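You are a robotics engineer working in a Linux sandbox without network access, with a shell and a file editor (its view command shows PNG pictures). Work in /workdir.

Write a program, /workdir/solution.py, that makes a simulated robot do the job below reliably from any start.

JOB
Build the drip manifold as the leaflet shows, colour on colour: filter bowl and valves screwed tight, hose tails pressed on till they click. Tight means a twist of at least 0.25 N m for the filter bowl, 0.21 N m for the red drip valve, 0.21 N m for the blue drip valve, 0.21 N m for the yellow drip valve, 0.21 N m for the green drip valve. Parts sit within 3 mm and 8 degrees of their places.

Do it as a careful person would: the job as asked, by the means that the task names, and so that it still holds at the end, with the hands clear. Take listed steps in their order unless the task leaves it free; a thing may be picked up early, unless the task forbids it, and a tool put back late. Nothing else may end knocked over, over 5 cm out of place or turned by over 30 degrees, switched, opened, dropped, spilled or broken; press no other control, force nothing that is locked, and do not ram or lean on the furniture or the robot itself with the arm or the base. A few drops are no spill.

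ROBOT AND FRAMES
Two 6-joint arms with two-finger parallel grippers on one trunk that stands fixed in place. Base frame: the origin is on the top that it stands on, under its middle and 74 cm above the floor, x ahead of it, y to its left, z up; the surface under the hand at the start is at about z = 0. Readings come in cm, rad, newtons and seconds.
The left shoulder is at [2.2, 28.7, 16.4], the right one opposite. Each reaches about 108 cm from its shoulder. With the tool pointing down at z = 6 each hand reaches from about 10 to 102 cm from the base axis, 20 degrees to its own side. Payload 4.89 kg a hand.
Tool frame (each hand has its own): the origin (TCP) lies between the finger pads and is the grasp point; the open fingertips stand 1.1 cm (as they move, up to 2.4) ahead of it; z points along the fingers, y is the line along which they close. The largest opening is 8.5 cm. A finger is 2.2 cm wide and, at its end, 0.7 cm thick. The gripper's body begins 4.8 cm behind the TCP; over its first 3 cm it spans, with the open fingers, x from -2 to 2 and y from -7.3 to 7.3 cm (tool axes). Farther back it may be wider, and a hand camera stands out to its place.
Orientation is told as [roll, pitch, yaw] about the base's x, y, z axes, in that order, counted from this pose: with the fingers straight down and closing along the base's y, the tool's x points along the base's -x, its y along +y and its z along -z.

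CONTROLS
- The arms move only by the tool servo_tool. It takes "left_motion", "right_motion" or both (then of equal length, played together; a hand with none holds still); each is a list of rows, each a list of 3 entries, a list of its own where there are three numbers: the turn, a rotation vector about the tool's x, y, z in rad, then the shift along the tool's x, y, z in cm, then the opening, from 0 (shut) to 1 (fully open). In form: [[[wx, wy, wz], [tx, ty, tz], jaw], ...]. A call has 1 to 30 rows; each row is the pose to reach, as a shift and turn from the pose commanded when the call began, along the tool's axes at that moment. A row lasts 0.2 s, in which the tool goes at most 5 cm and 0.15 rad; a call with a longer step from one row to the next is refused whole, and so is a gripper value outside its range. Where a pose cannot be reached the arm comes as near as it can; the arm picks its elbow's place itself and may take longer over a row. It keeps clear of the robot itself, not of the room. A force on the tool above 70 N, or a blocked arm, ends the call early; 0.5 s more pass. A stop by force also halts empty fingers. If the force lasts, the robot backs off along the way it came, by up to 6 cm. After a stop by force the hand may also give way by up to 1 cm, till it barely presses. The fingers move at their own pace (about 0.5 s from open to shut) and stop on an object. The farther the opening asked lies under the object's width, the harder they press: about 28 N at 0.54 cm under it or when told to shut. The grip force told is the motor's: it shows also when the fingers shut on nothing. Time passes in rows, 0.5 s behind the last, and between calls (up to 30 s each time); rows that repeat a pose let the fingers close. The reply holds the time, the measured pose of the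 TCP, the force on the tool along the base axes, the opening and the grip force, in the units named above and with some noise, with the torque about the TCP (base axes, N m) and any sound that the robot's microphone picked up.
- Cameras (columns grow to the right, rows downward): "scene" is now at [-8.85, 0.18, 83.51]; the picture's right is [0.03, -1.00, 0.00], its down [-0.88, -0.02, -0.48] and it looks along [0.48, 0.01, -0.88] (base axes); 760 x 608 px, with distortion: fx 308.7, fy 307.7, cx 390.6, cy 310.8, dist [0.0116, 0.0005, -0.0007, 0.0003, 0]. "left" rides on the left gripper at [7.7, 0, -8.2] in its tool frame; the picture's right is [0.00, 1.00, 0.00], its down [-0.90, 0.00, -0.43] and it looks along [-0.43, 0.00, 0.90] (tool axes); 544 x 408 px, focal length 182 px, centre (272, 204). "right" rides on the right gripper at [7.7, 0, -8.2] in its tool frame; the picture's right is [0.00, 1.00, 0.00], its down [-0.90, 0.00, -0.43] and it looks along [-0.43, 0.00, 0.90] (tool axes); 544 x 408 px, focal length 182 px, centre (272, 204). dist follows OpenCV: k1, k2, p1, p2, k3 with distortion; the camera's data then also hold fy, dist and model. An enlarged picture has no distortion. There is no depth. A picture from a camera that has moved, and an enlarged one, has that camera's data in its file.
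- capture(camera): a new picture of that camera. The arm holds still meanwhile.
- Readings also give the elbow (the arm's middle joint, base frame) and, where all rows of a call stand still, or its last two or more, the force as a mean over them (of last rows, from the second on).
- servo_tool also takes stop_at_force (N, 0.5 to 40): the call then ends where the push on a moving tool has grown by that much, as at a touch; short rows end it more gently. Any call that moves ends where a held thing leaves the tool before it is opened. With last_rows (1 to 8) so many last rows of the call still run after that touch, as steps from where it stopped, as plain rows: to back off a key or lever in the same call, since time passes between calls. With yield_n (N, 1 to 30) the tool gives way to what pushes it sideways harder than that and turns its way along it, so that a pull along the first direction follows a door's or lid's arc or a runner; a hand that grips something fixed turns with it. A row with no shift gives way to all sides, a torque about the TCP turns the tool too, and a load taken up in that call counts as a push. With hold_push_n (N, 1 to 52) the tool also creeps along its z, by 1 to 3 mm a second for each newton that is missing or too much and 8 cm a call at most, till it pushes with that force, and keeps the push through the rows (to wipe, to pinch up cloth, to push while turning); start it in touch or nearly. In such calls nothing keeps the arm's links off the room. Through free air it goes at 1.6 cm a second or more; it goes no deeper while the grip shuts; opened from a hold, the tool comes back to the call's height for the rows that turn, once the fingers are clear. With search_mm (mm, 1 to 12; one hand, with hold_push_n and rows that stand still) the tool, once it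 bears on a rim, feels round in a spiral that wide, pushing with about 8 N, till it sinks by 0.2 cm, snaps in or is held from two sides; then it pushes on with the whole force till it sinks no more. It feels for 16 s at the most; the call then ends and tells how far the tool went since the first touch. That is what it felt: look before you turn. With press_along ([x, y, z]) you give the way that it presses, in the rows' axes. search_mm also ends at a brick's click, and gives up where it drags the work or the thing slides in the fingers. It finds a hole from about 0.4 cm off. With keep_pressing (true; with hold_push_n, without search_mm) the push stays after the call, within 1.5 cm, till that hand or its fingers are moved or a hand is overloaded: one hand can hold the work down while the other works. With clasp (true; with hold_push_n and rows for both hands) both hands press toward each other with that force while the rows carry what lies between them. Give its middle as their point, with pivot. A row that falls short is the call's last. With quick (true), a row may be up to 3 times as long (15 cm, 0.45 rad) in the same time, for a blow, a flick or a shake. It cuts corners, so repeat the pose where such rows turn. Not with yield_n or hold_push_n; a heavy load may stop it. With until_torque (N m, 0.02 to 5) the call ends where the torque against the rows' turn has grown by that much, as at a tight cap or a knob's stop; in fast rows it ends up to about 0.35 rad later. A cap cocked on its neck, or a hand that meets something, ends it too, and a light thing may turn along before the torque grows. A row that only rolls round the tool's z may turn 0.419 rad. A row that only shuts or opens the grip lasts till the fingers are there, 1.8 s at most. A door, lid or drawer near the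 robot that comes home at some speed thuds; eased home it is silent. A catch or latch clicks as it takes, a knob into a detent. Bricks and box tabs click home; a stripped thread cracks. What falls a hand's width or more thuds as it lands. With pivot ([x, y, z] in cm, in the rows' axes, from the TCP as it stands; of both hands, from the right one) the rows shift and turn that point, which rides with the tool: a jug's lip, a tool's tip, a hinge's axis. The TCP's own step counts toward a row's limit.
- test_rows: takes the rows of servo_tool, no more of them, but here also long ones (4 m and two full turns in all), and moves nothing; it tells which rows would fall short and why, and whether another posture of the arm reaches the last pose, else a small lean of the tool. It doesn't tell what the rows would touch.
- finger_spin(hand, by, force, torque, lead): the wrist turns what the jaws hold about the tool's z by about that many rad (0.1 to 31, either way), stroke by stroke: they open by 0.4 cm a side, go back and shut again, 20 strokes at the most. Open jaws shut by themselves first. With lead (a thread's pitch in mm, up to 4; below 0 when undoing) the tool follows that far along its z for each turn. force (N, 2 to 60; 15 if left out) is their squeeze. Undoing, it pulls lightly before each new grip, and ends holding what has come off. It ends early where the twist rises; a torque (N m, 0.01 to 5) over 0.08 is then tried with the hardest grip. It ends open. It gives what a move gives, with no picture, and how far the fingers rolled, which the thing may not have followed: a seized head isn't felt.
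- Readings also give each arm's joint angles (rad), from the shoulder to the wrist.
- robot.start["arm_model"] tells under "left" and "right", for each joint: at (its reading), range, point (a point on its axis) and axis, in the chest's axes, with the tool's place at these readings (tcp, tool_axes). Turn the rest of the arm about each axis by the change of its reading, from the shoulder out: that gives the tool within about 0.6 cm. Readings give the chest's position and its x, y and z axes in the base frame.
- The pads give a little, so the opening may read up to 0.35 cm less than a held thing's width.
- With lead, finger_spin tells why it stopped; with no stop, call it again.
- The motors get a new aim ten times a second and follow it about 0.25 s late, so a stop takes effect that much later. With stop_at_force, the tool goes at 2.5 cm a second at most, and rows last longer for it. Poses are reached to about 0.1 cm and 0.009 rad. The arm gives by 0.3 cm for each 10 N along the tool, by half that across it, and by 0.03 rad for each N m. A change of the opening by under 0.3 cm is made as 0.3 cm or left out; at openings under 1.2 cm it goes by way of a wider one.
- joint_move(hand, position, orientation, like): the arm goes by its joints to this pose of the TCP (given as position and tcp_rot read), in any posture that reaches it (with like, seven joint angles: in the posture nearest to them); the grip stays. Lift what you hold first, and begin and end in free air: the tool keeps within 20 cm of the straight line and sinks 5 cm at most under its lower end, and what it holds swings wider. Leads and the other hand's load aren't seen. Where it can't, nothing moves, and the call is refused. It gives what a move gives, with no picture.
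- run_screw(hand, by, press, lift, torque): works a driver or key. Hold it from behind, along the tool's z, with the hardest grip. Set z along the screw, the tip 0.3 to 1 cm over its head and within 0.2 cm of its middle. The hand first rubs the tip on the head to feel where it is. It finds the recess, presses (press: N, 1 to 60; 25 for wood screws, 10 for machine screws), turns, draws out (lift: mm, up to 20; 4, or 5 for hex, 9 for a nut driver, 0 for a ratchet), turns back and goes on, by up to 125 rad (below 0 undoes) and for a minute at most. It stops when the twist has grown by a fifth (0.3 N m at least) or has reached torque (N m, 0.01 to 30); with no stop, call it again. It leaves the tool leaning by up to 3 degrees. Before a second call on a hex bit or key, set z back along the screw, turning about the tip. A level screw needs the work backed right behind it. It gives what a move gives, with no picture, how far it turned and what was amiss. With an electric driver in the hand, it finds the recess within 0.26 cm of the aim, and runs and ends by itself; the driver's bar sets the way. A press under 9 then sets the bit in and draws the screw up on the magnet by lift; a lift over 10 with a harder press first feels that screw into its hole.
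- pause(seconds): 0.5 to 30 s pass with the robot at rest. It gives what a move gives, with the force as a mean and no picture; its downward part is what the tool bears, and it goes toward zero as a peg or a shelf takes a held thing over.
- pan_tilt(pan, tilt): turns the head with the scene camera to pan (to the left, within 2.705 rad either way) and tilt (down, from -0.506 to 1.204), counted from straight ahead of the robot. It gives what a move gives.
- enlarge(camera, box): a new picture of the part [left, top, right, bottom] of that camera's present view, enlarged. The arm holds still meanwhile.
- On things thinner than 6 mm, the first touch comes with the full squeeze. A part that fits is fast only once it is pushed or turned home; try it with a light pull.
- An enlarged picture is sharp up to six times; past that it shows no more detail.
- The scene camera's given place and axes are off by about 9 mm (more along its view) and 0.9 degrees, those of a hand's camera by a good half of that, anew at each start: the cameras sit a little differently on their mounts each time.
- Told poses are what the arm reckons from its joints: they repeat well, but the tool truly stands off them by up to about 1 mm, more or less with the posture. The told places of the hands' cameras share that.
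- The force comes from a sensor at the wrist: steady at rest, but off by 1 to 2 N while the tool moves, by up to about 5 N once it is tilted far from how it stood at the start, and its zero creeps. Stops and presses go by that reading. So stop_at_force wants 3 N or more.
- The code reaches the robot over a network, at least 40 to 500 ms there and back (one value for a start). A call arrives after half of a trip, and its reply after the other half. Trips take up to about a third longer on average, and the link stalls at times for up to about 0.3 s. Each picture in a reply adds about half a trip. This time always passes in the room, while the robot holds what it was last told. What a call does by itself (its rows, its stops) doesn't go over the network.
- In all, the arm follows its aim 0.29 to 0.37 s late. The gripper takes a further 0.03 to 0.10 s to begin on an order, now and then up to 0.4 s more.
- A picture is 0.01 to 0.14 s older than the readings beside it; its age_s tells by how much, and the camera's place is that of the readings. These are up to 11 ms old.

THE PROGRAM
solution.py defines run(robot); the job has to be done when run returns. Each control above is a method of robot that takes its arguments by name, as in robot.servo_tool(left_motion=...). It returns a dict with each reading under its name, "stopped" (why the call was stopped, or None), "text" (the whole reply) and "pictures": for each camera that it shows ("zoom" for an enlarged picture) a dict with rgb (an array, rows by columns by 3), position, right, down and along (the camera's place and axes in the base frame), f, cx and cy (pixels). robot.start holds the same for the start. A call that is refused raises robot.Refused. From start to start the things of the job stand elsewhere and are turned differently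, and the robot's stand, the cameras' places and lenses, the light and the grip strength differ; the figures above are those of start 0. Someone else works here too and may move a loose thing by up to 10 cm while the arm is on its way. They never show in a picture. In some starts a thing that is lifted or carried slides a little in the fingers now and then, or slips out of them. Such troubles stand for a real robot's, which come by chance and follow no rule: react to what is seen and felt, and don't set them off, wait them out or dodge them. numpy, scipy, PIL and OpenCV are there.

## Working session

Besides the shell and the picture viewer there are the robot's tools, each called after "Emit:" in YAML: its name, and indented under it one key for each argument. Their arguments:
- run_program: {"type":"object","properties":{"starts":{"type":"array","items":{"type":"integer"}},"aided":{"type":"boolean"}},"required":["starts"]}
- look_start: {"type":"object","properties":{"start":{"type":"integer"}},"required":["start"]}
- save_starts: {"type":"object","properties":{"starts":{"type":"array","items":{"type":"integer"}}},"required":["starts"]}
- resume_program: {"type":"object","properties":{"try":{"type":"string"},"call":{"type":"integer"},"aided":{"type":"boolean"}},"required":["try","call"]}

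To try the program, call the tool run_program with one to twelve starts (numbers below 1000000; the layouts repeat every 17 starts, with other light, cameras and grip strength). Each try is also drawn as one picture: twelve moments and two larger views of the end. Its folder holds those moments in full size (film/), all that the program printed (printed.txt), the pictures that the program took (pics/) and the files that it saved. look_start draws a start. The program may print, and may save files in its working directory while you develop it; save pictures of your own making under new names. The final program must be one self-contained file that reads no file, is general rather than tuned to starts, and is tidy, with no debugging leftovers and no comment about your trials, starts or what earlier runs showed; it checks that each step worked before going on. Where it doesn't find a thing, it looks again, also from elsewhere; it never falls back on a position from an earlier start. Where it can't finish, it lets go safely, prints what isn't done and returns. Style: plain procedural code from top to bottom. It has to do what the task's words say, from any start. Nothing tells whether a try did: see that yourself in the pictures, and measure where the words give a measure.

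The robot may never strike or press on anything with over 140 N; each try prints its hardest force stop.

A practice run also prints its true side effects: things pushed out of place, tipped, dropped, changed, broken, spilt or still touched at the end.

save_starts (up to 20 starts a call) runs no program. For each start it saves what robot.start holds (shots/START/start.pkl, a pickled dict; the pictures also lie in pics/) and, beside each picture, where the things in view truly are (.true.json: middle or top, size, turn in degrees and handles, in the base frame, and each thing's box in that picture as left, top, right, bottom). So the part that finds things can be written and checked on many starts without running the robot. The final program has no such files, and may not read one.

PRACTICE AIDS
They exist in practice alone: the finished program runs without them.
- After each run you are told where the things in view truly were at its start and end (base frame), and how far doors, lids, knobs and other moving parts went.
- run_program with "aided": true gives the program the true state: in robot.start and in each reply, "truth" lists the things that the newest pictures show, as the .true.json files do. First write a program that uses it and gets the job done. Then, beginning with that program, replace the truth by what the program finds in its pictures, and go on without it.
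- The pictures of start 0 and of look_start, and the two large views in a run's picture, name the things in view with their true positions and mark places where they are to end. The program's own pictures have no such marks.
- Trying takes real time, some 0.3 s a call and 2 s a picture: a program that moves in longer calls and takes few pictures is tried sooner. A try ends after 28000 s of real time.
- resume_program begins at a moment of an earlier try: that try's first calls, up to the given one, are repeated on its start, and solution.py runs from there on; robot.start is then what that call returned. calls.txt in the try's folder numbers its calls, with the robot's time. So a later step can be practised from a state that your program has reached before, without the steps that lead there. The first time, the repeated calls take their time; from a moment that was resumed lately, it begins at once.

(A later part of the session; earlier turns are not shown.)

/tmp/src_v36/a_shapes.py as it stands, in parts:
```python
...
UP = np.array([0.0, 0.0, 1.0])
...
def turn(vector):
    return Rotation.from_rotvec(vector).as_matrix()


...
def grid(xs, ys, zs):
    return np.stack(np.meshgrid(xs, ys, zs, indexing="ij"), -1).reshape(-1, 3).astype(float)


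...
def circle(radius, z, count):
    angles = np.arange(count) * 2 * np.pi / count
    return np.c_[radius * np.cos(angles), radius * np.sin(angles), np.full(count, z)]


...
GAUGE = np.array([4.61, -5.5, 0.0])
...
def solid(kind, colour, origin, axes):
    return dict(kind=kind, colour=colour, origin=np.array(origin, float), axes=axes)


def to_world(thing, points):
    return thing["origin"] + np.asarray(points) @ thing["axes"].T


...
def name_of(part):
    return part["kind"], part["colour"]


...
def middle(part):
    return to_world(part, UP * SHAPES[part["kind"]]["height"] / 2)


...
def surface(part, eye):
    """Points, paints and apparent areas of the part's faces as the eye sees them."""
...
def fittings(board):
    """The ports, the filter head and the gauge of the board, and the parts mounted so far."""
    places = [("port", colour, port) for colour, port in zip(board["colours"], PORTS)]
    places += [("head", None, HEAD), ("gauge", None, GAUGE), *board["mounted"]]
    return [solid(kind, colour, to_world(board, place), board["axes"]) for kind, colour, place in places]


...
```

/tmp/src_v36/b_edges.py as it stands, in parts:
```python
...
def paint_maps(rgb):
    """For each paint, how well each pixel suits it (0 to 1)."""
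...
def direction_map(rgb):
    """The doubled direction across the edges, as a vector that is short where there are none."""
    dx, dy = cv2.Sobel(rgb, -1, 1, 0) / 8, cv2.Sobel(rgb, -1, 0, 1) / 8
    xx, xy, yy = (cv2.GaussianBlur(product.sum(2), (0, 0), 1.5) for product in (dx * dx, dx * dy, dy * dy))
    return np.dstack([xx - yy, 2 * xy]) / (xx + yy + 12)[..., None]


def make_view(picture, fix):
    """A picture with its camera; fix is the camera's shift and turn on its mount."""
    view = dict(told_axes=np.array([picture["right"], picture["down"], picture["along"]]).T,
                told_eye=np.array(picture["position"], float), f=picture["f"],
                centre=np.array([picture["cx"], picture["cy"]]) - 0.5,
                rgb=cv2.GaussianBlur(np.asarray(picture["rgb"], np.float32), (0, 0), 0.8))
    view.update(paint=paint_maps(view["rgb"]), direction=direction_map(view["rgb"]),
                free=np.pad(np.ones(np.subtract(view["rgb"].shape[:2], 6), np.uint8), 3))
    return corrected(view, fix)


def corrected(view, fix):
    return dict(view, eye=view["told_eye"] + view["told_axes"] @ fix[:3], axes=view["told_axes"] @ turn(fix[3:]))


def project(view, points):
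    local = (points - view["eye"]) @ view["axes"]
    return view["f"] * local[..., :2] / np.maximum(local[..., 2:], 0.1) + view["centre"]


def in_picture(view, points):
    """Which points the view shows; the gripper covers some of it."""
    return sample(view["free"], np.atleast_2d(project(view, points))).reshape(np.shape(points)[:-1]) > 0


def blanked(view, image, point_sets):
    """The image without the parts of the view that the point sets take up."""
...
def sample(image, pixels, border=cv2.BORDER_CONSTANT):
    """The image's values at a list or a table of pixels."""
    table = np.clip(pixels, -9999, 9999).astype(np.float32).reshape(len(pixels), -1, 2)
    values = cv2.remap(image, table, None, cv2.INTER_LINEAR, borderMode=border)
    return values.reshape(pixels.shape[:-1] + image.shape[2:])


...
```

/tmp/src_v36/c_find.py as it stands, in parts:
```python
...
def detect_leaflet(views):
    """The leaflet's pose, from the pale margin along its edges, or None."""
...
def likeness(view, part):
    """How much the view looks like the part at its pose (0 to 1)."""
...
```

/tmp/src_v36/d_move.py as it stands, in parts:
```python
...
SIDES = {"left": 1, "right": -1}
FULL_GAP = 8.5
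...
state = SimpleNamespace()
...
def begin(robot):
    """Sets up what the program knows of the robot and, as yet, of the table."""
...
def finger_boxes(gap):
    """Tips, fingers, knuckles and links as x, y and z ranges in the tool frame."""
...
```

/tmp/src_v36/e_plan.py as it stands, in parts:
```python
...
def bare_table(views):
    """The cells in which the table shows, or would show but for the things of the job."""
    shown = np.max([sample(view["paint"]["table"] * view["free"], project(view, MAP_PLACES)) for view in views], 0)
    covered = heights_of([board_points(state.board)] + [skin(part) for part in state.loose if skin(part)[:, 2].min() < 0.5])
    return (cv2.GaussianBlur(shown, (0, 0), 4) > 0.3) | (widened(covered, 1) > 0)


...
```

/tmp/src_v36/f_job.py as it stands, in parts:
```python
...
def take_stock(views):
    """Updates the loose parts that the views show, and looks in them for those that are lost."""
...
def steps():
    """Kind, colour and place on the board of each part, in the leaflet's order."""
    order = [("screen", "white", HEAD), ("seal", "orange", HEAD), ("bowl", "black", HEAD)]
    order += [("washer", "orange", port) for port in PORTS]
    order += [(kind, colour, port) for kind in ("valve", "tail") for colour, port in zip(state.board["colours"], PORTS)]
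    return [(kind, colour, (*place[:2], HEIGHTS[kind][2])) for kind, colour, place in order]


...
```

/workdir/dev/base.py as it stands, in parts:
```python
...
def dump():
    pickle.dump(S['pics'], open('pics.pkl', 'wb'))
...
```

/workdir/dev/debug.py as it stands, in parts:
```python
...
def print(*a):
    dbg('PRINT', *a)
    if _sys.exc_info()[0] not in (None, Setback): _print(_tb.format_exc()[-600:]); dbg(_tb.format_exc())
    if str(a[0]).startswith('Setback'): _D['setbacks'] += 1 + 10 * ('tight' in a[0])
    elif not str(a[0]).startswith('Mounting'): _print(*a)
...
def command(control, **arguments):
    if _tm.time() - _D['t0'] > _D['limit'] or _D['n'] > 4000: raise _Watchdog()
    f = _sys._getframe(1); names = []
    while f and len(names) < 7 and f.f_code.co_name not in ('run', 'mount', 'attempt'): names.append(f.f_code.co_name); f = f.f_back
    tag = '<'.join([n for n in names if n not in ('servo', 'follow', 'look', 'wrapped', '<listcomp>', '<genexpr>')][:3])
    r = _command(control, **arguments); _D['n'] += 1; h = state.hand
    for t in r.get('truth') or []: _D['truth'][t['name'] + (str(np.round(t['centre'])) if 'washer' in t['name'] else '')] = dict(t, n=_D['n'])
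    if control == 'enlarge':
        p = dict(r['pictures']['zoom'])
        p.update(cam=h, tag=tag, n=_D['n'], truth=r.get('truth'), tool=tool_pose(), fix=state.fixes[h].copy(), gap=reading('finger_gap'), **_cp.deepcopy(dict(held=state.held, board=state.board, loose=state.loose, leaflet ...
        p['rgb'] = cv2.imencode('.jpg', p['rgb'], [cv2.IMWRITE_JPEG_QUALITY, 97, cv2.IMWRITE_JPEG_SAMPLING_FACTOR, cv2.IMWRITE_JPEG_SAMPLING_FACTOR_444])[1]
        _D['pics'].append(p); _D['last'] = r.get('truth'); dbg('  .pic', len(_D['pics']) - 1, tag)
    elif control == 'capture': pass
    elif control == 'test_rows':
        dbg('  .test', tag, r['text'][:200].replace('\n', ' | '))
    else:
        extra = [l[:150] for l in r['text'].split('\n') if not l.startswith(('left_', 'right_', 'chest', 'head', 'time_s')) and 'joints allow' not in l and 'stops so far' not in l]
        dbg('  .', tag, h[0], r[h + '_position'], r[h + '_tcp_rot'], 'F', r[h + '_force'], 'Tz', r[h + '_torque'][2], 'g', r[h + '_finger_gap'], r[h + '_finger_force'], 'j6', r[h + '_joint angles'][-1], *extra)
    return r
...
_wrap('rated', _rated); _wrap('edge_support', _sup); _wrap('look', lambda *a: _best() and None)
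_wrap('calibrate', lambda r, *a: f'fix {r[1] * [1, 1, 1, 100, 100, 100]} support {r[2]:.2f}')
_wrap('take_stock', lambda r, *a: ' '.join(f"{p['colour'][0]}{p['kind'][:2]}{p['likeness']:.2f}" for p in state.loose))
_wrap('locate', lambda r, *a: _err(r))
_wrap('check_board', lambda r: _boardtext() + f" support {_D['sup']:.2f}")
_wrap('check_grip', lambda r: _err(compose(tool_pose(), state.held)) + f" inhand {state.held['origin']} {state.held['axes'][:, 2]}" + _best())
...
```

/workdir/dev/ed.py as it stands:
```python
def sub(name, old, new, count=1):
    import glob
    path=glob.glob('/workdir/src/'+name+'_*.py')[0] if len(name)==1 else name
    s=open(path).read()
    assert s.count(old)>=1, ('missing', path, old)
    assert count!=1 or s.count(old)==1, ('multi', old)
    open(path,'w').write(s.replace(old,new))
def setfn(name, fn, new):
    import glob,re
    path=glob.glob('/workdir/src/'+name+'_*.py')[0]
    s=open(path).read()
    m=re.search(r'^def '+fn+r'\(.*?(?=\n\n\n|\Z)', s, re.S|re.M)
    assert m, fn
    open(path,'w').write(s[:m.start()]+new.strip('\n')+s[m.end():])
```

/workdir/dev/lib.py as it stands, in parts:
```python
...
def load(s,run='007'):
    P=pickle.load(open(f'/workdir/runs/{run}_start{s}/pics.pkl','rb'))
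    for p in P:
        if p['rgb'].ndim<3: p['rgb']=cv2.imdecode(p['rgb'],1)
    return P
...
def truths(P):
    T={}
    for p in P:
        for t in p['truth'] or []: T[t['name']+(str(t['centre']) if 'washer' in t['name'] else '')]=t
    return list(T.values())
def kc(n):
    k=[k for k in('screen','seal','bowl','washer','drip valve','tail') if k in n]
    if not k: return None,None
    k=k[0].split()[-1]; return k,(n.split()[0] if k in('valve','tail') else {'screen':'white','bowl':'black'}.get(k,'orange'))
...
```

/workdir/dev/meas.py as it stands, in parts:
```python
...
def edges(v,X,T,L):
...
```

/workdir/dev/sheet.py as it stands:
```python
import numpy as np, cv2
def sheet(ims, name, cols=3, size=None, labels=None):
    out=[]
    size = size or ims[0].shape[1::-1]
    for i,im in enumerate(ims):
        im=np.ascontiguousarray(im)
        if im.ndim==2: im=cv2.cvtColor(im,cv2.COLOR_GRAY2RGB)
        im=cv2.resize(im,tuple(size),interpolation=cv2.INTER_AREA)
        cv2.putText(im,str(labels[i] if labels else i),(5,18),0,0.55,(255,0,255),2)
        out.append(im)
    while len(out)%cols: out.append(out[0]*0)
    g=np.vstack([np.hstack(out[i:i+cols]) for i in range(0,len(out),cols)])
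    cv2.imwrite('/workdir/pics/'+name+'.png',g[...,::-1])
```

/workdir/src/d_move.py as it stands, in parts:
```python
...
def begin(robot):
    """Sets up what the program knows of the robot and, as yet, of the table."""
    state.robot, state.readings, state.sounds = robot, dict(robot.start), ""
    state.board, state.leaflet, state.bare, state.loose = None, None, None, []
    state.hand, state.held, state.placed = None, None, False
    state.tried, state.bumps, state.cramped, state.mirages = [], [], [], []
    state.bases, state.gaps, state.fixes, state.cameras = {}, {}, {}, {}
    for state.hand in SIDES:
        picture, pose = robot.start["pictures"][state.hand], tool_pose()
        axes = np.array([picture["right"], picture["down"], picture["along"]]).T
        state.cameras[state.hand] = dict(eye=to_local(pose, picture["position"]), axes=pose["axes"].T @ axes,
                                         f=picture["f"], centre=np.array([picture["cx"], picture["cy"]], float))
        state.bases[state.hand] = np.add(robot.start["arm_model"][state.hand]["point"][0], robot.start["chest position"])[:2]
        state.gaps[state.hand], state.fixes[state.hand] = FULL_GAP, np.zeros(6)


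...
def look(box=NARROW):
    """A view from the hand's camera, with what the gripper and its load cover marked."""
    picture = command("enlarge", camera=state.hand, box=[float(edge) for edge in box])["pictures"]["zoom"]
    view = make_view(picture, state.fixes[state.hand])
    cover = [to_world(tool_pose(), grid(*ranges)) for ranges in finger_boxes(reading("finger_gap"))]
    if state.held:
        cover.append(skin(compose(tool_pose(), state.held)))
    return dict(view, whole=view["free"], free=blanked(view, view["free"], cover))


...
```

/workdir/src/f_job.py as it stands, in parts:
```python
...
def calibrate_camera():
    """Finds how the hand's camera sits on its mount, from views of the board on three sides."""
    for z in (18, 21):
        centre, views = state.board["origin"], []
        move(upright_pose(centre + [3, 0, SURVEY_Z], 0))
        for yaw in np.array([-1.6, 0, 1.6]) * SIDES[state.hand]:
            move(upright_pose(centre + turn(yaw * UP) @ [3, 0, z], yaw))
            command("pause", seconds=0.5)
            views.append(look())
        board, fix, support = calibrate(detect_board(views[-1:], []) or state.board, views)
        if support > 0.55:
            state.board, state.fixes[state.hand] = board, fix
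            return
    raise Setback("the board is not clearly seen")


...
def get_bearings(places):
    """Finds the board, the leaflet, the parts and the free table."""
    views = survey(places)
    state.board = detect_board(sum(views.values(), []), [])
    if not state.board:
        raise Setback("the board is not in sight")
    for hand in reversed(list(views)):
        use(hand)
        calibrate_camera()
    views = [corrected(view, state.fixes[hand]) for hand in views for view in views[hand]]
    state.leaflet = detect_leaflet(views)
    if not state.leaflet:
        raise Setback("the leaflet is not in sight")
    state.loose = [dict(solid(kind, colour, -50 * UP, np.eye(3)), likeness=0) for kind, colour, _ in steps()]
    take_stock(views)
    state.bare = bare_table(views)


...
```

```bash
cd /workdir; grep "LOCATE\|PRINT\|TAKE_STOCK\|CHECK_GRIP\|SEEN_ON\|CALIB\|CHECK_BOARD" runs/036_start162/log.txt | grep -i "blue\|TAKE\|CALIB" | cut -c1-190 | tail -42; grep "\.pic" runs/036_start162/log.txt | awk '$1>"[7" || length($1)>4' | grep inspect | cut -c1-80 | tail -22; cat dev/v.py
```

```text
[393 583.0] TAKE_STOCK gva0.74 yva0.82 bva0.63 rva0.74 gta0.63 yta0.55 bta0.51 rta0.71 cpu 0.4
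[419 617.7] CHECK_BOARD dbg failed TypeError('<lambda>() takes 1 positional argument but 2 were given') cpu 0.2
[455 689.6] CHECK_BOARD dbg failed TypeError('<lambda>() takes 1 positional argument but 2 were given') cpu 0.2
[462 698.6] TAKE_STOCK yva0.77 bva0.63 rva0.74 gta0.77 yta0.55 bta0.51 rta0.71 cpu 0.1
[485 730.3] CHECK_BOARD dbg failed TypeError('<lambda>() takes 1 positional argument but 2 were given') cpu 0.2
[520 805.6] CHECK_BOARD dbg failed TypeError('<lambda>() takes 1 positional argument but 2 were given') cpu 0.2
[521 805.6] PRINT Mounting the blue valve.
[533 821.6] TAKE_STOCK bva0.64 rva0.78 gta0.77 yta0.55 bta0.51 rta0.71 cpu 1.9
[533 821.6] LOCATE blue valve mid [ 47.62 -18.66   3.8 ] tilt 0.0 like 0.66 ERR [-0.18  0.04 -0.  ] ttilt 0 cpu 3.4
[548 842.9] CHECK_GRIP blue valve mid [29.23  5.39 15.65] tilt 0.5 like 0.23 ERR [-0.07 -0.01 -0.05] ttilt 0 inhand [-0.12  0.05  3.3 ] [ 0.01  0.   -1.  ] best 0.24 cpu 0.3
[556 855.1] CHECK_BOARD dbg failed TypeError('<lambda>() takes 1 positional argument but 2 were given') cpu 0.3
[557 855.1] SEEN_ON_PLACE blue valve mid [29.15  5.34  9.96] tilt 0.2 like 0.90 ERR [-0.15 -0.06 -0.04] ttilt 0 cpu 0.4
[594 930.9] CHECK_BOARD dbg failed TypeError('<lambda>() takes 1 positional argument but 2 were given') cpu 0.3
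[595 930.9] SEEN_ON_PLACE blue valve mid [29.11  5.52  9.49] tilt 0.2 like 0.93 ERR [-0.09 -0.08 -0.01] ttilt 0 cpu 0.4
[607 946.4] TAKE_STOCK rva0.84 gta0.77 yta0.55 bta0.51 rta0.71 cpu 0.3
[633 983.2] CHECK_BOARD dbg failed TypeError('<lambda>() takes 1 positional argument but 2 were given') cpu 0.3
[668 1051.5] CHECK_BOARD dbg failed TypeError('<lambda>() takes 1 positional argument but 2 were given') cpu 0.3
[681 1068.8] TAKE_STOCK gta0.78 yta0.55 bta0.51 rta0.71 cpu 0.1
[705 1106.6] CHECK_BOARD dbg failed TypeError('<lambda>() takes 1 positional argument but 2 were given') cpu 0.4
[716 1119.7] CHECK_BOARD dbg failed TypeError('<lambda>() takes 1 positional argument but 2 were given') cpu 0.4
[729 1135.5] TAKE_STOCK yta0.54 bta0.51 rta0.71 cpu 4.6
[755 1175.2] CHECK_BOARD dbg failed TypeError('<lambda>() takes 1 positional argument but 2 were given') cpu 0.4
[766 1188.0] CHECK_BOARD dbg failed TypeError('<lambda>() takes 1 positional argument but 2 were given') cpu 0.3
[767 1188.0] PRINT Mounting the blue tail.
[779 1203.2] TAKE_STOCK bta0.00 rta0.71 cpu 0.5
[791 1217.8] TAKE_STOCK bta0.00 rta0.71 cpu 0.5
[829 1262.5] TAKE_STOCK bta0.00 rta0.71 cpu 2.8
[891 1337.0] TAKE_STOCK bta0.74 rta0.75 cpu 0.8
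[903 1351.8] TAKE_STOCK bta0.00 rta0.75 cpu 0.1
[918 1369.5] TAKE_STOCK bta0.00 rta0.75 cpu 0.1
[956 1414.2] TAKE_STOCK bta0.00 rta0.75 cpu 2.9
[1018 1488.4] TAKE_STOCK bta0.73 rta0.75 cpu 0.8
[1030 1503.3] TAKE_STOCK bta0.53 rta0.75 cpu 0.5
[1030 1503.3] LOCATE blue tail mid [ 30.43 -27.85   3.37] tilt 0.0 like 0.53 ERR [-0.07  0.05 -0.03] ttilt 0 cpu 7.8
[1048 1526.0] CHECK_GRIP blue tail mid [29.04  5.76 19.83] tilt 0.1 like 0.29 ERR [-0.06  0.06 -0.07] ttilt 1 inhand [-0.15  0.05  3.32] [ 0.  0. -1.] best 0.31 cpu 0.2
[1056 1538.8] CHECK_BOARD dbg failed TypeError('<lambda>() takes 1 positional argument but 2 were given') cpu 0.4
[1057 1538.8] SEEN_ON_PLACE blue tail mid [29.27  5.67 13.24] tilt 0.4 like 0.85 ERR [-0.13  0.07 -0.06] ttilt 0 cpu 0.5
[1070 1554.4] CHECK_BOARD dbg failed TypeError('<lambda>() takes 1 positional argument but 2 were given') cpu 0.4
[1071 1554.4] SEEN_ON_PLACE blue tail mid [29.25  5.68 13.11] tilt 0.2 like 0.84 ERR [-0.15  0.08  0.01] ttilt 0 cpu 0.5
[1083 1569.8] TAKE_STOCK rta0.57 cpu 1.3
[1106 1603.2] CHECK_BOARD dbg failed TypeError('<lambda>() takes 1 positional argument but 2 were given') cpu 0.4
[1120 1618.8] CHECK_BOARD dbg failed TypeError('<lambda>() takes 1 positional argument but 2 were given') cpu 0.4
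[72 133.5]   .pic 19 view_from<inspect<locate
[99 170.0]   .pic 25 view_from<inspect<locate
[720 1125.3]   .pic 131 view_from<inspect<locate
[723 1128.8]   .pic 132 view_from<inspect<locate
[726 1132.3]   .pic 133 view_from<inspect<locate
[729 1135.5]   .pic 134 view_from<inspect<locate
[770 1193.6]   .pic 142 view_from<inspect<locate
[773 1196.8]   .pic 143 view_from<inspect<locate
[776 1200.1]   .pic 144 view_from<inspect<locate
[779 1203.2]   .pic 145 view_from<inspect<locate
[894 1341.9]   .pic 182 view_from<inspect<locate
[897 1345.3]   .pic 183 view_from<inspect<locate
[900 1348.6]   .pic 184 view_from<inspect<locate
[903 1351.8]   .pic 185 view_from<inspect<locate
[1021 1493.2]   .pic 222 view_from<inspect<locate
[1024 1496.7]   .pic 223 view_from<inspect<locate
[1027 1500.3]   .pic 224 view_from<inspect<locate
[1030 1503.3]   .pic 225 view_from<inspect<locate
[1074 1560.0]   .pic 233 view_from<inspect<locate
[1077 1563.2]   .pic 234 view_from<inspect<locate
[1080 1566.6]   .pic 235 view_from<inspect<locate
[1083 1569.8]   .pic 236 view_from<inspect<locate
# usage: v.py run start idx idx ... -> pics/a.png
from lib import *
run,s=sys.argv[1:3]; P=load(s,run); idx=[int(i) for i in sys.argv[3:]]
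n=len(idx); cols=1 if n==1 else 2 if n<=4 else 3
sheet([P[i]['rgb'] for i in idx],'a',cols,(1200//cols,900//cols) if n>1 else (800,600),[f"{i} {P[i]['tag'][:30]}" for i in idx])
```

```bash
cd /workdir/dev; python3 v.py 036 162 142 143 144 145 131 132
```

```text
(no output)
```

View /workdir/pics/a.png

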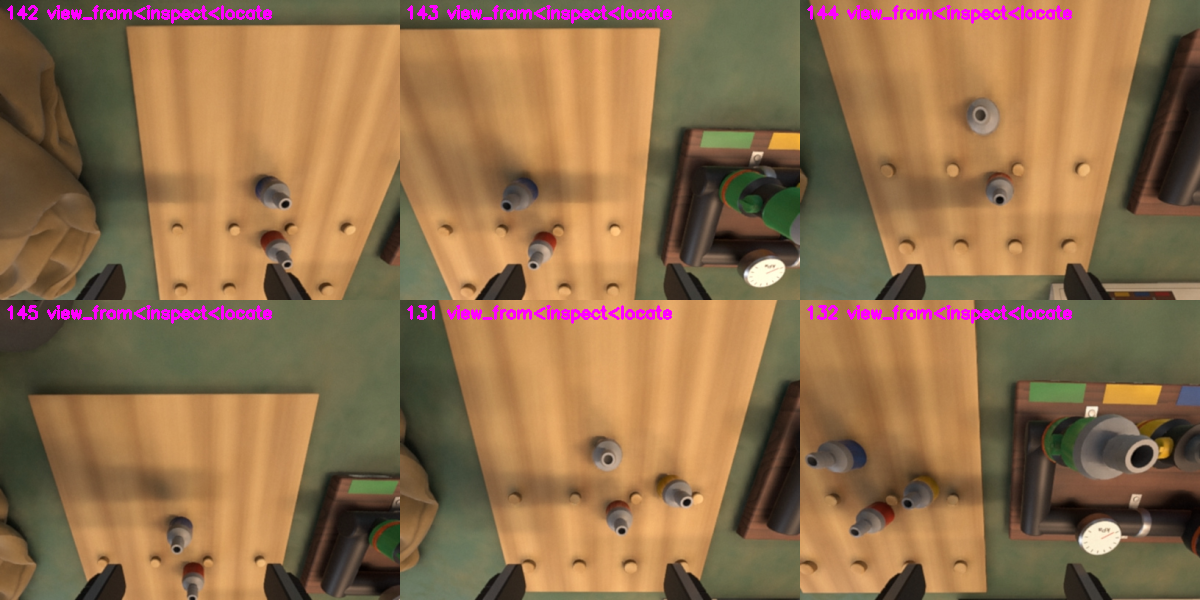

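```bash
cd /workdir; sed -i "s/_wrap('check_board', lambda r: /_wrap('check_board', lambda r, *a: /" dev/debug.py; cat > dev/t40.py <<'E'
# dataset: for each start: gauge white per camera + inspect views with the located part
from lib import *
import os,re
out={}
for d in sorted(glob.glob('/workdir/runs/0[23]*_start*')):
    run,s=os.path.basename(d).split('_start')
    if int(run)<23 or not os.path.exists(d+'/pics.pkl'): continue
    P=pickle.load(open(d+'/pics.pkl','rb'))
    if len(P)<40 or not any('calibrate' in p['tag'] for p in P): continue
    dec=lambda p: cv2.imdecode(p['rgb'],1)
    cal=[p for p in P if 'calibrate' in p['tag']]; after=P[P.index(cal[-1])+1] if False else P[max(i for i,p in enumerate(P) if 'calibrate' in p['tag'])+1]
    fix={p['cam']:p['fix'] for p in P}
    W={}
    for p in cal:
        v=make_view(dict(p,rgb=dec(p)),fix[p['cam']]); b=after['board']
        pts=to_world(b,GAUGE+np.vstack([circle(r,7.23,16) for r in (0.6,0.9,1.2)])); pts=pts[in_picture(v,pts)]
        if len(pts)>20: W.setdefault(p['cam'],[]).append(np.median(sample(v['rgb'],project(v,pts)),0))
    out[run,s]=W
    print(run,s,{h:np.mean(w,0).round() for h,w in W.items()},{h:len(w) for h,w in W.items()},flush=True)
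pickle.dump(out,open('/tmp/white.pkl','wb'))
E
cd dev; python3 t40.py | sed 's/array//g' | tail -80
```

```text
023 68 {'left': ([252., 250., 232.], dtype=float32), 'right': ([254., 252., 244.], dtype=float32)} {'left': 3, 'right': 3}
023 69 {'left': ([233., 230., 216.], dtype=float32), 'right': ([243., 232., 216.], dtype=float32)} {'left': 3, 'right': 3}
023 70 {'left': ([254., 252., 244.], dtype=float32), 'right': ([245., 236., 216.], dtype=float32)} {'left': 3, 'right': 3}
023 72 {'left': ([249., 247., 238.], dtype=float32), 'right': ([245., 229., 209.], dtype=float32)} {'left': 3, 'right': 3}
023 74 {'left': ([249., 248., 238.], dtype=float32), 'right': ([246., 244., 236.], dtype=float32)} {'left': 3, 'right': 3}
023 76 {'left': ([249., 253., 243.], dtype=float32), 'right': ([254., 254., 241.], dtype=float32)} {'left': 3, 'right': 3}
023 77 {'left': ([254., 253., 247.], dtype=float32), 'right': ([238., 238., 232.], dtype=float32)} {'left': 3, 'right': 3}
023 80 {'left': ([247., 248., 240.], dtype=float32), 'right': ([254., 253., 242.], dtype=float32)} {'left': 3, 'right': 3}
023 81 {'left': ([249., 242., 234.], dtype=float32), 'right': ([249., 245., 241.], dtype=float32)} {'left': 3, 'right': 3}
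023 83 {'left': ([250., 244., 226.], dtype=float32), 'right': ([229., 230., 211.], dtype=float32)} {'left': 3, 'right': 3}
023 84 {'left': ([254., 254., 252.], dtype=float32), 'right': ([251., 254., 249.], dtype=float32)} {'left': 3, 'right': 3}
029 71 {'left': ([251., 253., 252.], dtype=float32), 'right': ([252., 252., 247.], dtype=float32)} {'left': 3, 'right': 3}
029 73 {'left': ([224., 209., 187.], dtype=float32), 'right': ([241., 225., 199.], dtype=float32)} {'left': 3, 'right': 3}
029 75 {'left': ([244., 240., 230.], dtype=float32), 'right': ([227., 224., 212.], dtype=float32)} {'left': 3, 'right': 3}
029 78 {'left': ([234., 236., 231.], dtype=float32), 'right': ([253., 251., 246.], dtype=float32)} {'left': 3, 'right': 3}
029 79 {'left': ([253., 254., 253.], dtype=float32), 'right': ([243., 236., 223.], dtype=float32)} {'left': 3, 'right': 3}
029 80 {'left': ([246., 247., 240.], dtype=float32), 'right': ([254., 250., 240.], dtype=float32)} {'left': 3, 'right': 3}
029 81 {'left': ([248., 242., 235.], dtype=float32), 'right': ([251., 247., 243.], dtype=float32)} {'left': 3, 'right': 3}
029 82 {'left': ([246., 238., 221.], dtype=float32), 'right': ([242., 228., 205.], dtype=float32)} {'left': 3, 'right': 3}
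029 85 {'left': ([248., 245., 233.], dtype=float32), 'right': ([246., 242., 224.], dtype=float32)} {'left': 3, 'right': 3}
029 86 {'left': ([251., 244., 227.], dtype=float32), 'right': ([244., 234., 214.], dtype=float32)} {'left': 3, 'right': 3}
029 87 {'left': ([234., 229., 223.], dtype=float32), 'right': ([250., 244., 232.], dtype=float32)} {'left': 3, 'right': 3}
029 91 {'left': ([248., 243., 233.], dtype=float32), 'right': ([244., 234., 215.], dtype=float32)} {'left': 3, 'right': 3}
030 105 {'left': ([247., 244., 237.], dtype=float32), 'right': ([253., 248., 234.], dtype=float32)} {'left': 3, 'right': 3}
030 106 {'left': ([254., 250., 242.], dtype=float32), 'right': ([229., 215., 203.], dtype=float32)} {'left': 3, 'right': 3}
030 107 {'left': ([254., 251., 246.], dtype=float32), 'right': ([244., 245., 236.], dtype=float32)} {'left': 3, 'right': 3}
030 108 {'left': ([233., 245., 244.], dtype=float32), 'right': ([237., 230., 213.], dtype=float32)} {'left': 3, 'right': 3}
030 109 {'left': ([234., 235., 227.], dtype=float32), 'right': ([242., 234., 224.], dtype=float32)} {'left': 3, 'right': 3}
030 111 {'left': ([248., 247., 248.], dtype=float32), 'right': ([243., 245., 239.], dtype=float32)} {'left': 3, 'right': 3}
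030 112 {'left': ([247., 240., 218.], dtype=float32), 'right': ([248., 233., 205.], dtype=float32)} {'left': 3, 'right': 3}
030 113 {'left': ([239., 234., 221.], dtype=float32), 'right': ([254., 252., 243.], dtype=float32)} {'left': 3, 'right': 3}
030 114 {'left': ([249., 252., 250.], dtype=float32), 'right': ([248., 229., 205.], dtype=float32)} {'left': 3, 'right': 3}
030 115 {'left': ([241., 240., 234.], dtype=float32), 'right': ([254., 254., 254.], dtype=float32)} {'left': 3, 'right': 3}
030 116 {'left': ([248., 249., 250.], dtype=float32), 'right': ([247., 249., 243.], dtype=float32)} {'left': 3, 'right': 3}
030 117 {'left': ([245., 234., 222.], dtype=float32), 'right': ([237., 231., 221.], dtype=float32)} {'left': 3, 'right': 3}
031 119 {'left': ([254., 254., 254.], dtype=float32), 'right': ([239., 236., 225.], dtype=float32)} {'left': 3, 'right': 3}
031 120 {'left': ([250., 239., 215.], dtype=float32), 'right': ([232., 225., 206.], dtype=float32)} {'left': 3, 'right': 3}
031 121 {'left': ([247., 245., 237.], dtype=float32), 'right': ([254., 254., 248.], dtype=float32)} {'left': 3, 'right': 3}
031 123 {'left': ([254., 254., 252.], dtype=float32), 'right': ([253., 253., 238.], dtype=float32)} {'left': 3, 'right': 3}
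031 124 {'left': ([242., 238., 224.], dtype=float32), 'right': ([247., 238., 223.], dtype=float32)} {'left': 3, 'right': 3}
031 125 {'left': ([254., 254., 254.], dtype=float32), 'right': ([254., 254., 249.], dtype=float32)} {'left': 3, 'right': 3}
031 127 {'left': ([253., 253., 249.], dtype=float32), 'right': ([253., 251., 229.], dtype=float32)} {'left': 3, 'right': 3}
031 129 {'left': ([251., 250., 247.], dtype=float32), 'right': ([244., 230., 214.], dtype=float32)} {'left': 3, 'right': 3}
031 131 {'left': ([249., 244., 231.], dtype=float32), 'right': ([252., 243., 220.], dtype=float32)} {'left': 3, 'right': 3}
031 132 {'left': ([245., 242., 234.], dtype=float32), 'right': ([234., 223., 206.], dtype=float32)} {'left': 3, 'right': 3}
031 134 {'left': ([240., 244., 244.], dtype=float32), 'right': ([238., 232., 225.], dtype=float32)} {'left': 3, 'right': 3}
031 135 {'left': ([246., 244., 234.], dtype=float32), 'right': ([208., 198., 182.], dtype=float32)} {'left': 3, 'right': 3}
032 136 {'left': ([254., 247., 240.], dtype=float32), 'right': ([237., 232., 218.], dtype=float32)} {'left': 3, 'right': 3}
032 137 {'left': ([243., 238., 227.], dtype=float32), 'right': ([249., 244., 232.], dtype=float32)} {'left': 3, 'right': 3}
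032 138 {'left': ([243., 234., 216.], dtype=float32), 'right': ([240., 224., 207.], dtype=float32)} {'left': 3, 'right': 3}
032 140 {'left': ([237., 226., 213.], dtype=float32), 'right': ([240., 235., 223.], dtype=float32)} {'left': 3, 'right': 3}
032 142 {'left': ([253., 250., 245.], dtype=float32), 'right': ([250., 241., 231.], dtype=float32)} {'left': 3, 'right': 3}
032 144 {'left': ([241., 228., 208.], dtype=float32), 'right': ([247., 236., 215.], dtype=float32)} {'left': 3, 'right': 3}
032 146 {'left': ([224., 223., 211.], dtype=float32), 'right': ([250., 243., 216.], dtype=float32)} {'left': 3, 'right': 3}
032 148 {'left': ([245., 239., 232.], dtype=float32), 'right': ([253., 253., 228.], dtype=float32)} {'left': 3, 'right': 3}
032 149 {'left': ([249., 250., 241.], dtype=float32), 'right': ([254., 254., 240.], dtype=float32)} {'left': 3, 'right': 3}
032 150 {'left': ([254., 254., 254.], dtype=float32), 'right': ([238., 229., 210.], dtype=float32)} {'left': 3, 'right': 3}
032 151 {'left': ([254., 249., 237.], dtype=float32), 'right': ([253., 247., 236.], dtype=float32)} {'left': 3, 'right': 3}
032 152 {'left': ([241., 232., 221.], dtype=float32), 'right': ([229., 211., 194.], dtype=float32)} {'left': 3, 'right': 3}
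036 155 {'left': ([229., 225., 217.], dtype=float32), 'right': ([235., 231., 219.], dtype=float32)} {'left': 3, 'right': 3}
036 156 {'left': ([247., 247., 247.], dtype=float32), 'right': ([254., 254., 254.], dtype=float32)} {'left': 3, 'right': 3}
036 157 {'left': ([252., 244., 231.], dtype=float32), 'right': ([237., 228., 217.], dtype=float32)} {'left': 3, 'right': 3}
036 158 {'left': ([239., 232., 216.], dtype=float32), 'right': ([254., 250., 225.], dtype=float32)} {'left': 3, 'right': 3}
036 160 {'left': ([230., 213., 192.], dtype=float32), 'right': ([254., 242., 215.], dtype=float32)} {'left': 3, 'right': 3}
036 162 {'left': ([241., 225., 197.], dtype=float32), 'right': ([244., 221., 190.], dtype=float32)} {'left': 3, 'right': 3}
036 164 {'left': ([254., 254., 249.], dtype=float32), 'right': ([254., 254., 250.], dtype=float32)} {'left': 3, 'right': 3}
036 172 {'left': ([249., 243., 228.], dtype=float32), 'right': ([254., 253., 236.], dtype=float32)} {'left': 3, 'right': 3}
036 174 {'left': ([233., 239., 229.], dtype=float32), 'right': ([248., 238., 216.], dtype=float32)} {'left': 3, 'right': 3}
036 175 {'left': ([254., 246., 226.], dtype=float32), 'right': ([254., 253., 244.], dtype=float32)} {'left': 3, 'right': 3}
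036 177 {'left': ([254., 253., 236.], dtype=float32), 'right': ([235., 225., 203.], dtype=float32)} {'left': 3, 'right': 3}
036 179 {'left': ([254., 252., 242.], dtype=float32), 'right': ([253., 254., 252.], dtype=float32)} {'left': 3, 'right': 3}
```

```bash
cd /workdir; cat > dev/t41.py <<'E'
from lib import *
import os
out={}
dec=lambda p: cv2.imdecode(p['rgb'],1)
for (run,s) in pickle.load(open('/tmp/white.pkl','rb')):
    P=pickle.load(open(f'/workdir/runs/{run}_start{s}/pics.pkl','rb'))
    idx=[i for i,p in enumerate(P) if 'calibrate' in p['tag']]; b=P[idx[-1]+1]['board']
    fix={p['cam']:p['fix'] for p in P}; W={}
    for i in idx:
        p=P[i]; v=make_view(dict(p,rgb=dec(p)),fix[p['cam']])
        for one in fittings(b):
            pts,paints,areas=surface(one,v['eye']); pts=pts[(paints=='grey')&in_picture(v,pts)] if len(pts) else pts
            if len(pts): W.setdefault(p['cam'],[]).append(sample(v['rgb'],project(v,pts)))
    out[run,s]={h:np.median(np.vstack(w),0) for h,w in W.items()}
pickle.dump(out,open('/tmp/grey.pkl','wb'))
Wh=pickle.load(open('/tmp/white.pkl','rb'))
G=np.array([out[k][h] for k in out for h in('left','right')]); W=np.array([np.mean(Wh[k][h],0) for k in out for h in('left','right')])
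for n,A in(('grey',G),('white',W)):
    print(n,'val',np.percentile(A.mean(1),[0,10,50,90,100]),'r/g',np.percentile(A[:,0]/A[:,1],[0,10,50,90,100]),'b/g',np.percentile(A[:,2]/A[:,1],[0,10,50,90,100]))
print(np.corrcoef(G[:,0]/G[:,2],W[:,0]/W[:,2])[0,1],np.corrcoef(G.mean(1),W.mean(1))[0,1], out['036','162'], np.median(G,0))
E
cd dev; python3 t41.py
```

```text
grey val [108.005 123.253 135.373 156.565 172.462] r/g [0.957 1.01  1.056 1.107 1.162] b/g [0.907 0.937 0.984 1.026 1.077]
white val [196.058 223.718 241.423 251.747 254.237] r/g [0.953 0.997 1.015 1.053 1.103] b/g [0.858 0.905 0.954 0.992 1.002]
0.629546637125889 0.8182887869830062 {'left': array([114.804, 107.343, 104.017], dtype=float32), 'right': array([137.119, 119.315, 109.149], dtype=float32)} [140.706 133.97  131.58 ]
```

```bash
cd /workdir; cat > dev/t42.py <<'E'
# likeness at final poses with/without white balance
from lib import *
from multiprocessing import Pool
G=pickle.load(open('/tmp/grey.pkl','rb'))
dec=lambda p: cv2.imdecode(p['rgb'],1)
def gains(g):
    t=np.array([141,134,132.]); n=np.array([136,135,136.])
    return [np.ones(3),t/g*g.mean()/t.mean(),t/g,n/g]
def work(k):
    run,s=k; P=pickle.load(open(f'/workdir/runs/{run}_start{s}/pics.pkl','rb')); rows=[]; seen=set()
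    for i,p in enumerate(P):
        if 'reach_round' in p['tag'] and 'inspect' in P[i-1]['tag']:
            j=i-1
            while 'inspect' in P[j-1]['tag'] and i-j<4: j-=1
            place=(P[j]['tool']['origin']+P[j+1]['tool']['origin'])/2-(2,0,11)
            part=min(p['loose'],key=lambda q:np.linalg.norm(middle(q)-place))
            if name_of(part) in seen or not part['likeness']: continue
            seen.add(name_of(part)); ims=[dec(q) for q in (P[j],P[j+1],p)]; r=[]
            for g in gains(G[k][p['cam']]):
                V=[make_view(dict(q,rgb=im*g),q['fix']) for q,im in zip((P[j],P[j+1],p),ims)]
                r.append([likeness(v,part) for v in V])
            rows.append((k,name_of(part),j,i,np.array(r)))
    return rows
if __name__=='__main__':
    with Pool(2) as pool: R=sum(pool.map(work,list(G)),[])
    pickle.dump(R,open('/tmp/wb.pkl','wb'))
    for n in sorted({r[1] for r in R}):
        A=np.array([r[4] for r in R if r[1]==n]); a=A[:,:,:2].mean(2); b=A[:,:,2]
        print(n,len(A),'insp min',a.min(0).round(2),'p5',np.percentile(a,5,axis=0).round(2),'mean',a.mean(0).round(2),'| hover p5',np.percentile(b,5,axis=0).round(2))
E
cd dev; time OMP_NUM_THREADS=1 python3 t42.py
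```

```text
('bowl', 'black') 24 insp min [0.81 0.81 0.82 0.82] p5 [0.89 0.89 0.9  0.89] mean [0.92 0.92 0.92 0.92] | hover p5 [0.67 0.67 0.67 0.67]
('screen', 'white') 24 insp min [0.81 0.8  0.81 0.82] p5 [0.86 0.86 0.86 0.86] mean [0.91 0.91 0.91 0.91] | hover p5 [0.6  0.6  0.6  0.61]
('seal', 'orange') 24 insp min [0.83 0.83 0.83 0.83] p5 [0.86 0.86 0.86 0.86] mean [0.88 0.88 0.88 0.88] | hover p5 [0.77 0.78 0.78 0.78]
('tail', 'blue') 24 insp min [0.47 0.76 0.78 0.79] p5 [0.79 0.8  0.8  0.8 ] mean [0.83 0.84 0.84 0.84] | hover p5 [0.48 0.57 0.58 0.61]
('tail', 'green') 24 insp min [0.6  0.69 0.66 0.67] p5 [0.62 0.71 0.68 0.69] mean [0.81 0.83 0.83 0.83] | hover p5 [0.7  0.75 0.75 0.75]
('tail', 'red') 22 insp min [0.54 0.79 0.8  0.8 ] p5 [0.7  0.8  0.8  0.81] mean [0.85 0.87 0.87 0.87] | hover p5 [0.59 0.78 0.78 0.78]
('tail', 'yellow') 24 insp min [0.5  0.73 0.72 0.74] p5 [0.6  0.76 0.76 0.77] mean [0.83 0.86 0.86 0.87] | hover p5 [0.65 0.77 0.77 0.76]
('valve', 'blue') 24 insp min [0.5  0.59 0.57 0.6 ] p5 [0.55 0.61 0.63 0.64] mean [0.78 0.79 0.79 0.8 ] | hover p5 [0.73 0.76 0.76 0.76]
('valve', 'green') 24 insp min [0.4 0.4 0.4 0.4] p5 [0.57 0.67 0.74 0.74] mean [0.79 0.81 0.82 0.82] | hover p5 [0.71 0.72 0.71 0.71]
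('valve', 'red') 24 insp min [0.68 0.76 0.76 0.76] p5 [0.75 0.8  0.8  0.81] mean [0.84 0.85 0.85 0.85] | hover p5 [0.6  0.61 0.61 0.61]
('valve', 'yellow') 24 insp min [0.47 0.7  0.69 0.7 ] p5 [0.69 0.73 0.77 0.77] mean [0.81 0.82 0.83 0.83] | hover p5 [0.73 0.74 0.74 0.74]
('washer', 'orange') 24 insp min [0.85 0.85 0.85 0.85] p5 [0.88 0.88 0.88 0.88] mean [0.9 0.9 0.9 0.9] | hover p5 [0.75 0.75 0.75 0.76]
real	1m2.222s
user	1m35.306s
sys	0m1.007s
```

```bash
cd /workdir; python3 - <<'E'
import sys; sys.path.insert(0,'dev')
from ed import *
setfn('b','make_view','''def make_view(picture, fix, gains):
    """A picture with its camera."""
    view = dict(told_axes=np.array([picture["right"], picture["down"], picture["along"]]).T,
                told_eye=np.array(picture["position"], float), f=picture["f"],
                centre=np.array([picture["cx"], picture["cy"]]) - 0.5,
                raw=cv2.GaussianBlur(np.asarray(picture["rgb"], np.float32), (0, 0), 0.8))
    view["free"] = np.pad(np.ones(np.subtract(view["raw"].shape[:2], 6), np.uint8), 3)
    return balanced(corrected(view, fix), gains)
''')
setfn('b','corrected','''def corrected(view, fix):
    """The view with the camera's shift and turn on its mount taken into account."""
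    return dict(view, eye=view["told_eye"] + view["told_axes"] @ fix[:3], axes=view["told_axes"] @ turn(fix[3:]))


def balanced(view, gains):
    """The view with its colour channels scaled by the gains, and with its maps of paints and edges."""
    rgb = np.float32(view["raw"] * gains)
    return dict(view, rgb=rgb, paint=paint_maps(rgb), direction=direction_map(rgb))
''')
s=open('src/b_edges.py').read().rstrip('\n')+'''


def white_balance(board, views):
    """The gains with which the grey threads on the board show as a neutral middle grey."""
    colours = []
    for view in views:
        for points, paints, _ in (surface(one, view["eye"]) for one in fittings(board)):
            colours.append(sample(view["raw"], project(view, points))[(paints == "grey") & in_picture(view, points)])
    return np.clip(136 / np.median(np.vstack(colours), axis=0), 0.7, 1.45)
'''
open('src/b_edges.py','w').write(s)
sub('d','state.bases, state.gaps, state.fixes, state.cameras = {}, {}, {}, {}','state.bases, state.gaps, state.cameras, state.fixes, state.gains = {}, {}, {}, {}, {}')
sub('d','state.gaps[state.hand], state.fixes[state.hand] = FULL_GAP, np.zeros(6)','state.gaps[state.hand], state.fixes[state.hand], state.gains[state.hand] = FULL_GAP, np.zeros(6), np.ones(3)')
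sub('d','make_view(picture, state.fixes[state.hand])','make_view(picture, state.fixes[state.hand], state.gains[state.hand])')
sub('f','''    """Finds how the hand's camera sits on its mount, from views of the board on three sides."""''','''    """Finds how the hand's camera sits on its mount and how it shows colours, from three views of the board."""''')
sub('f','state.board, state.fixes[state.hand] = board, fix','state.board, state.fixes[state.hand], state.gains[state.hand] = board, fix, white_balance(board, views)')
sub('f','views = [corrected(view, state.fixes[hand]) for hand in views for view in views[hand]]','views = [balanced(corrected(view, state.fixes[hand]), state.gains[hand]) for hand in views for view in views[hand]]')
E
cat >> dev/lib.py <<'E'
_mv=make_view
def make_view(p,fix,gains=None): return _mv(p,fix,p.get('gains',np.ones(3)) if gains is None else gains)
E
sed -i "s/fix=state.fixes\[h\].copy(),/fix=state.fixes[h].copy(), gains=state.gains[h].copy(),/" dev/debug.py
echo "_wrap('white_balance', lambda r, *a: str(r))" > /tmp/l; sed -i "/^_wrap('take_stock'/r /tmp/l" dev/debug.py
cat > dev/t43.py <<'E'
# survey regression with/without white balance
from lib import *
from multiprocessing import Pool
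G=pickle.load(open('/tmp/grey.pkl','rb'))
start=pickle.load(open('/workdir/shots/0/start.pkl','rb'))
def work(k):
    run,s=k; P=pickle.load(open(f'/workdir/runs/{run}_start{s}/pics.pkl','rb'))
    idx=[i for i,p in enumerate(P) if 'calibrate' in p['tag']]; nxt=P[idx[-1]+1]; fix={p['cam']:p['fix'] for p in P}; P=P[:idx[-1]+1]
    for p in P: p['rgb']=cv2.imdecode(p['rgb'],1)
    T=truths(P); txt=f'{run} {s}'; res=[]
    gains={h:white_balance(nxt['board'],[make_view(P[i],fix[h]) for i in idx if P[i]['cam']==h]) for h in SIDES}
    for wb in (0,1):
        begin(SimpleNamespace(start=start)); state.board=nxt['board']
        V=[]
        for p in P[:12]:
            v=make_view(p,fix[p['cam']],gains[p['cam']] if wb else np.ones(3))
            v['free']=blanked(v,v['free'],[to_world(p['tool'],grid(*r)) for r in finger_boxes(p['gap'])]); V.append(v)
        if wb:
            state.leaflet=detect_leaflet(V)
            if not state.leaflet: txt+=' NOLEAF'; state.leaflet=nxt['leaflet']
            txt+=f" leaf {np.linalg.norm(state.leaflet['origin']-nxt['leaflet']['origin']):.1f}"
            state.loose=[dict(solid(k_,c,-50*UP,np.eye(3)),likeness=0) for k_,c,_ in steps()]; take_stock(V)
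        else: state.loose=nxt['loose']
        bare=bare_table(V); bad=[]
        for p in state.loose:
            ts=[t for t in T if kc(t['name'])==name_of(p)]
            e=min([np.linalg.norm(middle(p)-t['centre']) for t in ts] or [0])
            if e>0.7: bad.append(f"{p['colour'][0]}{p['kind'][:2]}{e:.1f}")
        L=[p['likeness'] for p in state.loose]
        txt+=f" | min {min(L):.2f} mean {np.mean(L):.2f} bare {bare.sum()*0.04:.0f} {bad}"; res.append(np.packbits(bare))
    print(txt,flush=True); return k,res
if __name__=='__main__':
    ks=[k for k in G if k[0]>='030']
    with Pool(2) as pool: pickle.dump(dict(pool.map(work,ks,1)),open('/tmp/bare.pkl','wb'))
E
cd dev; time OMP_NUM_THREADS=1 timeout 570 python3 t43.py
```

```text
030 106 | min 0.78 mean 0.89 bare 4335 [] leaf 0.0 | min 0.80 mean 0.89 bare 4431 []
030 105 | min 0.81 mean 0.92 bare 4370 [] leaf 0.0 | min 0.81 mean 0.92 bare 4387 []
030 107 | min 0.85 mean 0.92 bare 4381 [] leaf 0.0 | min 0.85 mean 0.92 bare 4444 []
030 108 | min 0.62 mean 0.90 bare 4404 [] leaf 0.0 | min 0.61 mean 0.90 bare 4420 []
030 111 | min 0.75 mean 0.90 bare 4277 [] leaf 0.0 | min 0.74 mean 0.89 bare 4327 []
030 109 | min 0.78 mean 0.90 bare 4315 [] leaf 0.0 | min 0.78 mean 0.90 bare 4395 []
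030 113 | min 0.77 mean 0.90 bare 4313 [] leaf 0.0 | min 0.77 mean 0.89 bare 4344 []
030 112 | min 0.70 mean 0.88 bare 4383 [] leaf 0.0 | min 0.81 mean 0.90 bare 4585 ['wsc0.7']
030 114 | min 0.70 mean 0.90 bare 4400 [] leaf 0.0 | min 0.71 mean 0.91 bare 4460 []
030 116 | min 0.81 mean 0.90 bare 4427 [] leaf 0.0 | min 0.71 mean 0.89 bare 4495 []
030 115 | min 0.52 mean 0.86 bare 4298 ['wsc58.8'] leaf 0.0 | min 0.71 mean 0.89 bare 4375 []
030 117 | min 0.78 mean 0.90 bare 4353 [] leaf 0.0 | min 0.79 mean 0.90 bare 4414 []
031 119 | min 0.81 mean 0.92 bare 4445 [] leaf 0.0 | min 0.81 mean 0.92 bare 4870 []
031 121 | min 0.65 mean 0.89 bare 4467 [] leaf 0.0 | min 0.73 mean 0.90 bare 4516 []
031 120 | min 0.83 mean 0.92 bare 4410 [] leaf 0.0 | min 0.82 mean 0.92 bare 4510 []
031 123 | min 0.81 mean 0.91 bare 4455 [] leaf 0.0 | min 0.82 mean 0.92 bare 4591 []
031 124 | min 0.81 mean 0.91 bare 4424 [] leaf 0.0 | min 0.70 mean 0.90 bare 4450 []
031 125 | min 0.66 mean 0.90 bare 4408 [] leaf 0.0 | min 0.66 mean 0.90 bare 4452 []
031 127 | min 0.83 mean 0.88 bare 4461 [] leaf 0.0 | min 0.82 mean 0.88 bare 4536 []
031 129 | min 0.77 mean 0.88 bare 4565 [] leaf 0.0 | min 0.71 mean 0.88 bare 4621 []
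031 131 | min 0.72 mean 0.86 bare 4473 [] leaf 0.0 | min 0.72 mean 0.87 bare 4574 []
031 134 | min 0.80 mean 0.91 bare 4486 [] leaf 0.0 | min 0.80 mean 0.91 bare 4526 []
031 132 | min 0.74 mean 0.90 bare 4356 [] leaf 0.0 | min 0.70 mean 0.89 bare 4393 []
031 135 | min 0.78 mean 0.89 bare 4376 [] leaf 0.4 | min 0.75 mean 0.90 bare 4422 []
032 136 | min 0.82 mean 0.92 bare 4267 [] leaf 0.0 | min 0.83 mean 0.92 bare 4291 []
032 138 | min 0.76 mean 0.91 bare 4345 [] leaf 0.0 | min 0.79 mean 0.92 bare 4415 []
032 137 | min 0.80 mean 0.92 bare 4271 [] leaf 0.0 | min 0.80 mean 0.91 bare 4373 []
032 140 | min 0.81 mean 0.90 bare 4355 [] leaf 0.0 | min 0.81 mean 0.90 bare 4408 []
032 142 | min 0.66 mean 0.89 bare 4403 [] leaf 0.0 | min 0.66 mean 0.89 bare 4614 []
032 144 | min 0.83 mean 0.91 bare 4319 [] leaf 0.0 | min 0.83 mean 0.92 bare 4430 []
032 146 | min 0.82 mean 0.92 bare 4432 [] leaf 0.0 | min 0.83 mean 0.92 bare 4505 []
032 148 | min 0.69 mean 0.89 bare 4344 [] leaf 0.0 | min 0.80 mean 0.92 bare 4457 []
032 149 | min 0.72 mean 0.89 bare 4266 [] leaf 0.0 | min 0.75 mean 0.89 bare 4330 []
032 150 | min 0.81 mean 0.89 bare 4340 [] leaf 0.0 | min 0.83 mean 0.89 bare 4390 []
032 151 | min 0.81 mean 0.91 bare 4354 [] leaf 0.0 | min 0.78 mean 0.90 bare 4536 []
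032 152 | min 0.87 mean 0.93 bare 4379 [] leaf 0.0 | min 0.87 mean 0.93 bare 4439 []
036 155 | min 0.60 mean 0.86 bare 4377 [] leaf 1.4 | min 0.58 mean 0.85 bare 4424 []
036 156 | min 0.81 mean 0.93 bare 4387 [] leaf 0.0 | min 0.81 mean 0.92 bare 4737 []
036 157 | min 0.80 mean 0.90 bare 4402 [] leaf 0.0 | min 0.80 mean 0.90 bare 4516 []
036 160 | min 0.58 mean 0.83 bare 4316 [] leaf 0.0 | min 0.79 mean 0.88 bare 4555 []
036 158 | min 0.83 mean 0.91 bare 4285 [] leaf 0.0 | min 0.69 mean 0.90 bare 4431 []
036 162 | min 0.51 mean 0.80 bare 4362 [] leaf 0.0 | min 0.70 mean 0.89 bare 4538 []
036 164 | min 0.76 mean 0.89 bare 4393 [] leaf 0.0 | min 0.75 mean 0.90 bare 4855 []
036 174 | min 0.79 mean 0.91 bare 4426 [] leaf 0.0 | min 0.79 mean 0.91 bare 4466 []
036 172 | min 0.71 mean 0.88 bare 4211 [] leaf 0.0 | min 0.65 mean 0.88 bare 4301 []
036 175 | min 0.82 mean 0.91 bare 4297 [] leaf 0.0 | min 0.70 mean 0.90 bare 4403 []
036 177 | min 0.86 mean 0.93 bare 4352 [] leaf 0.0 | min 0.87 mean 0.93 bare 4440 []
036 179 | min 0.86 mean 0.94 bare 4577 [] leaf 0.0 | min 0.85 mean 0.93 bare 4635 []
real	3m33.691s
user	6m46.215s
sys	0m2.667s
```

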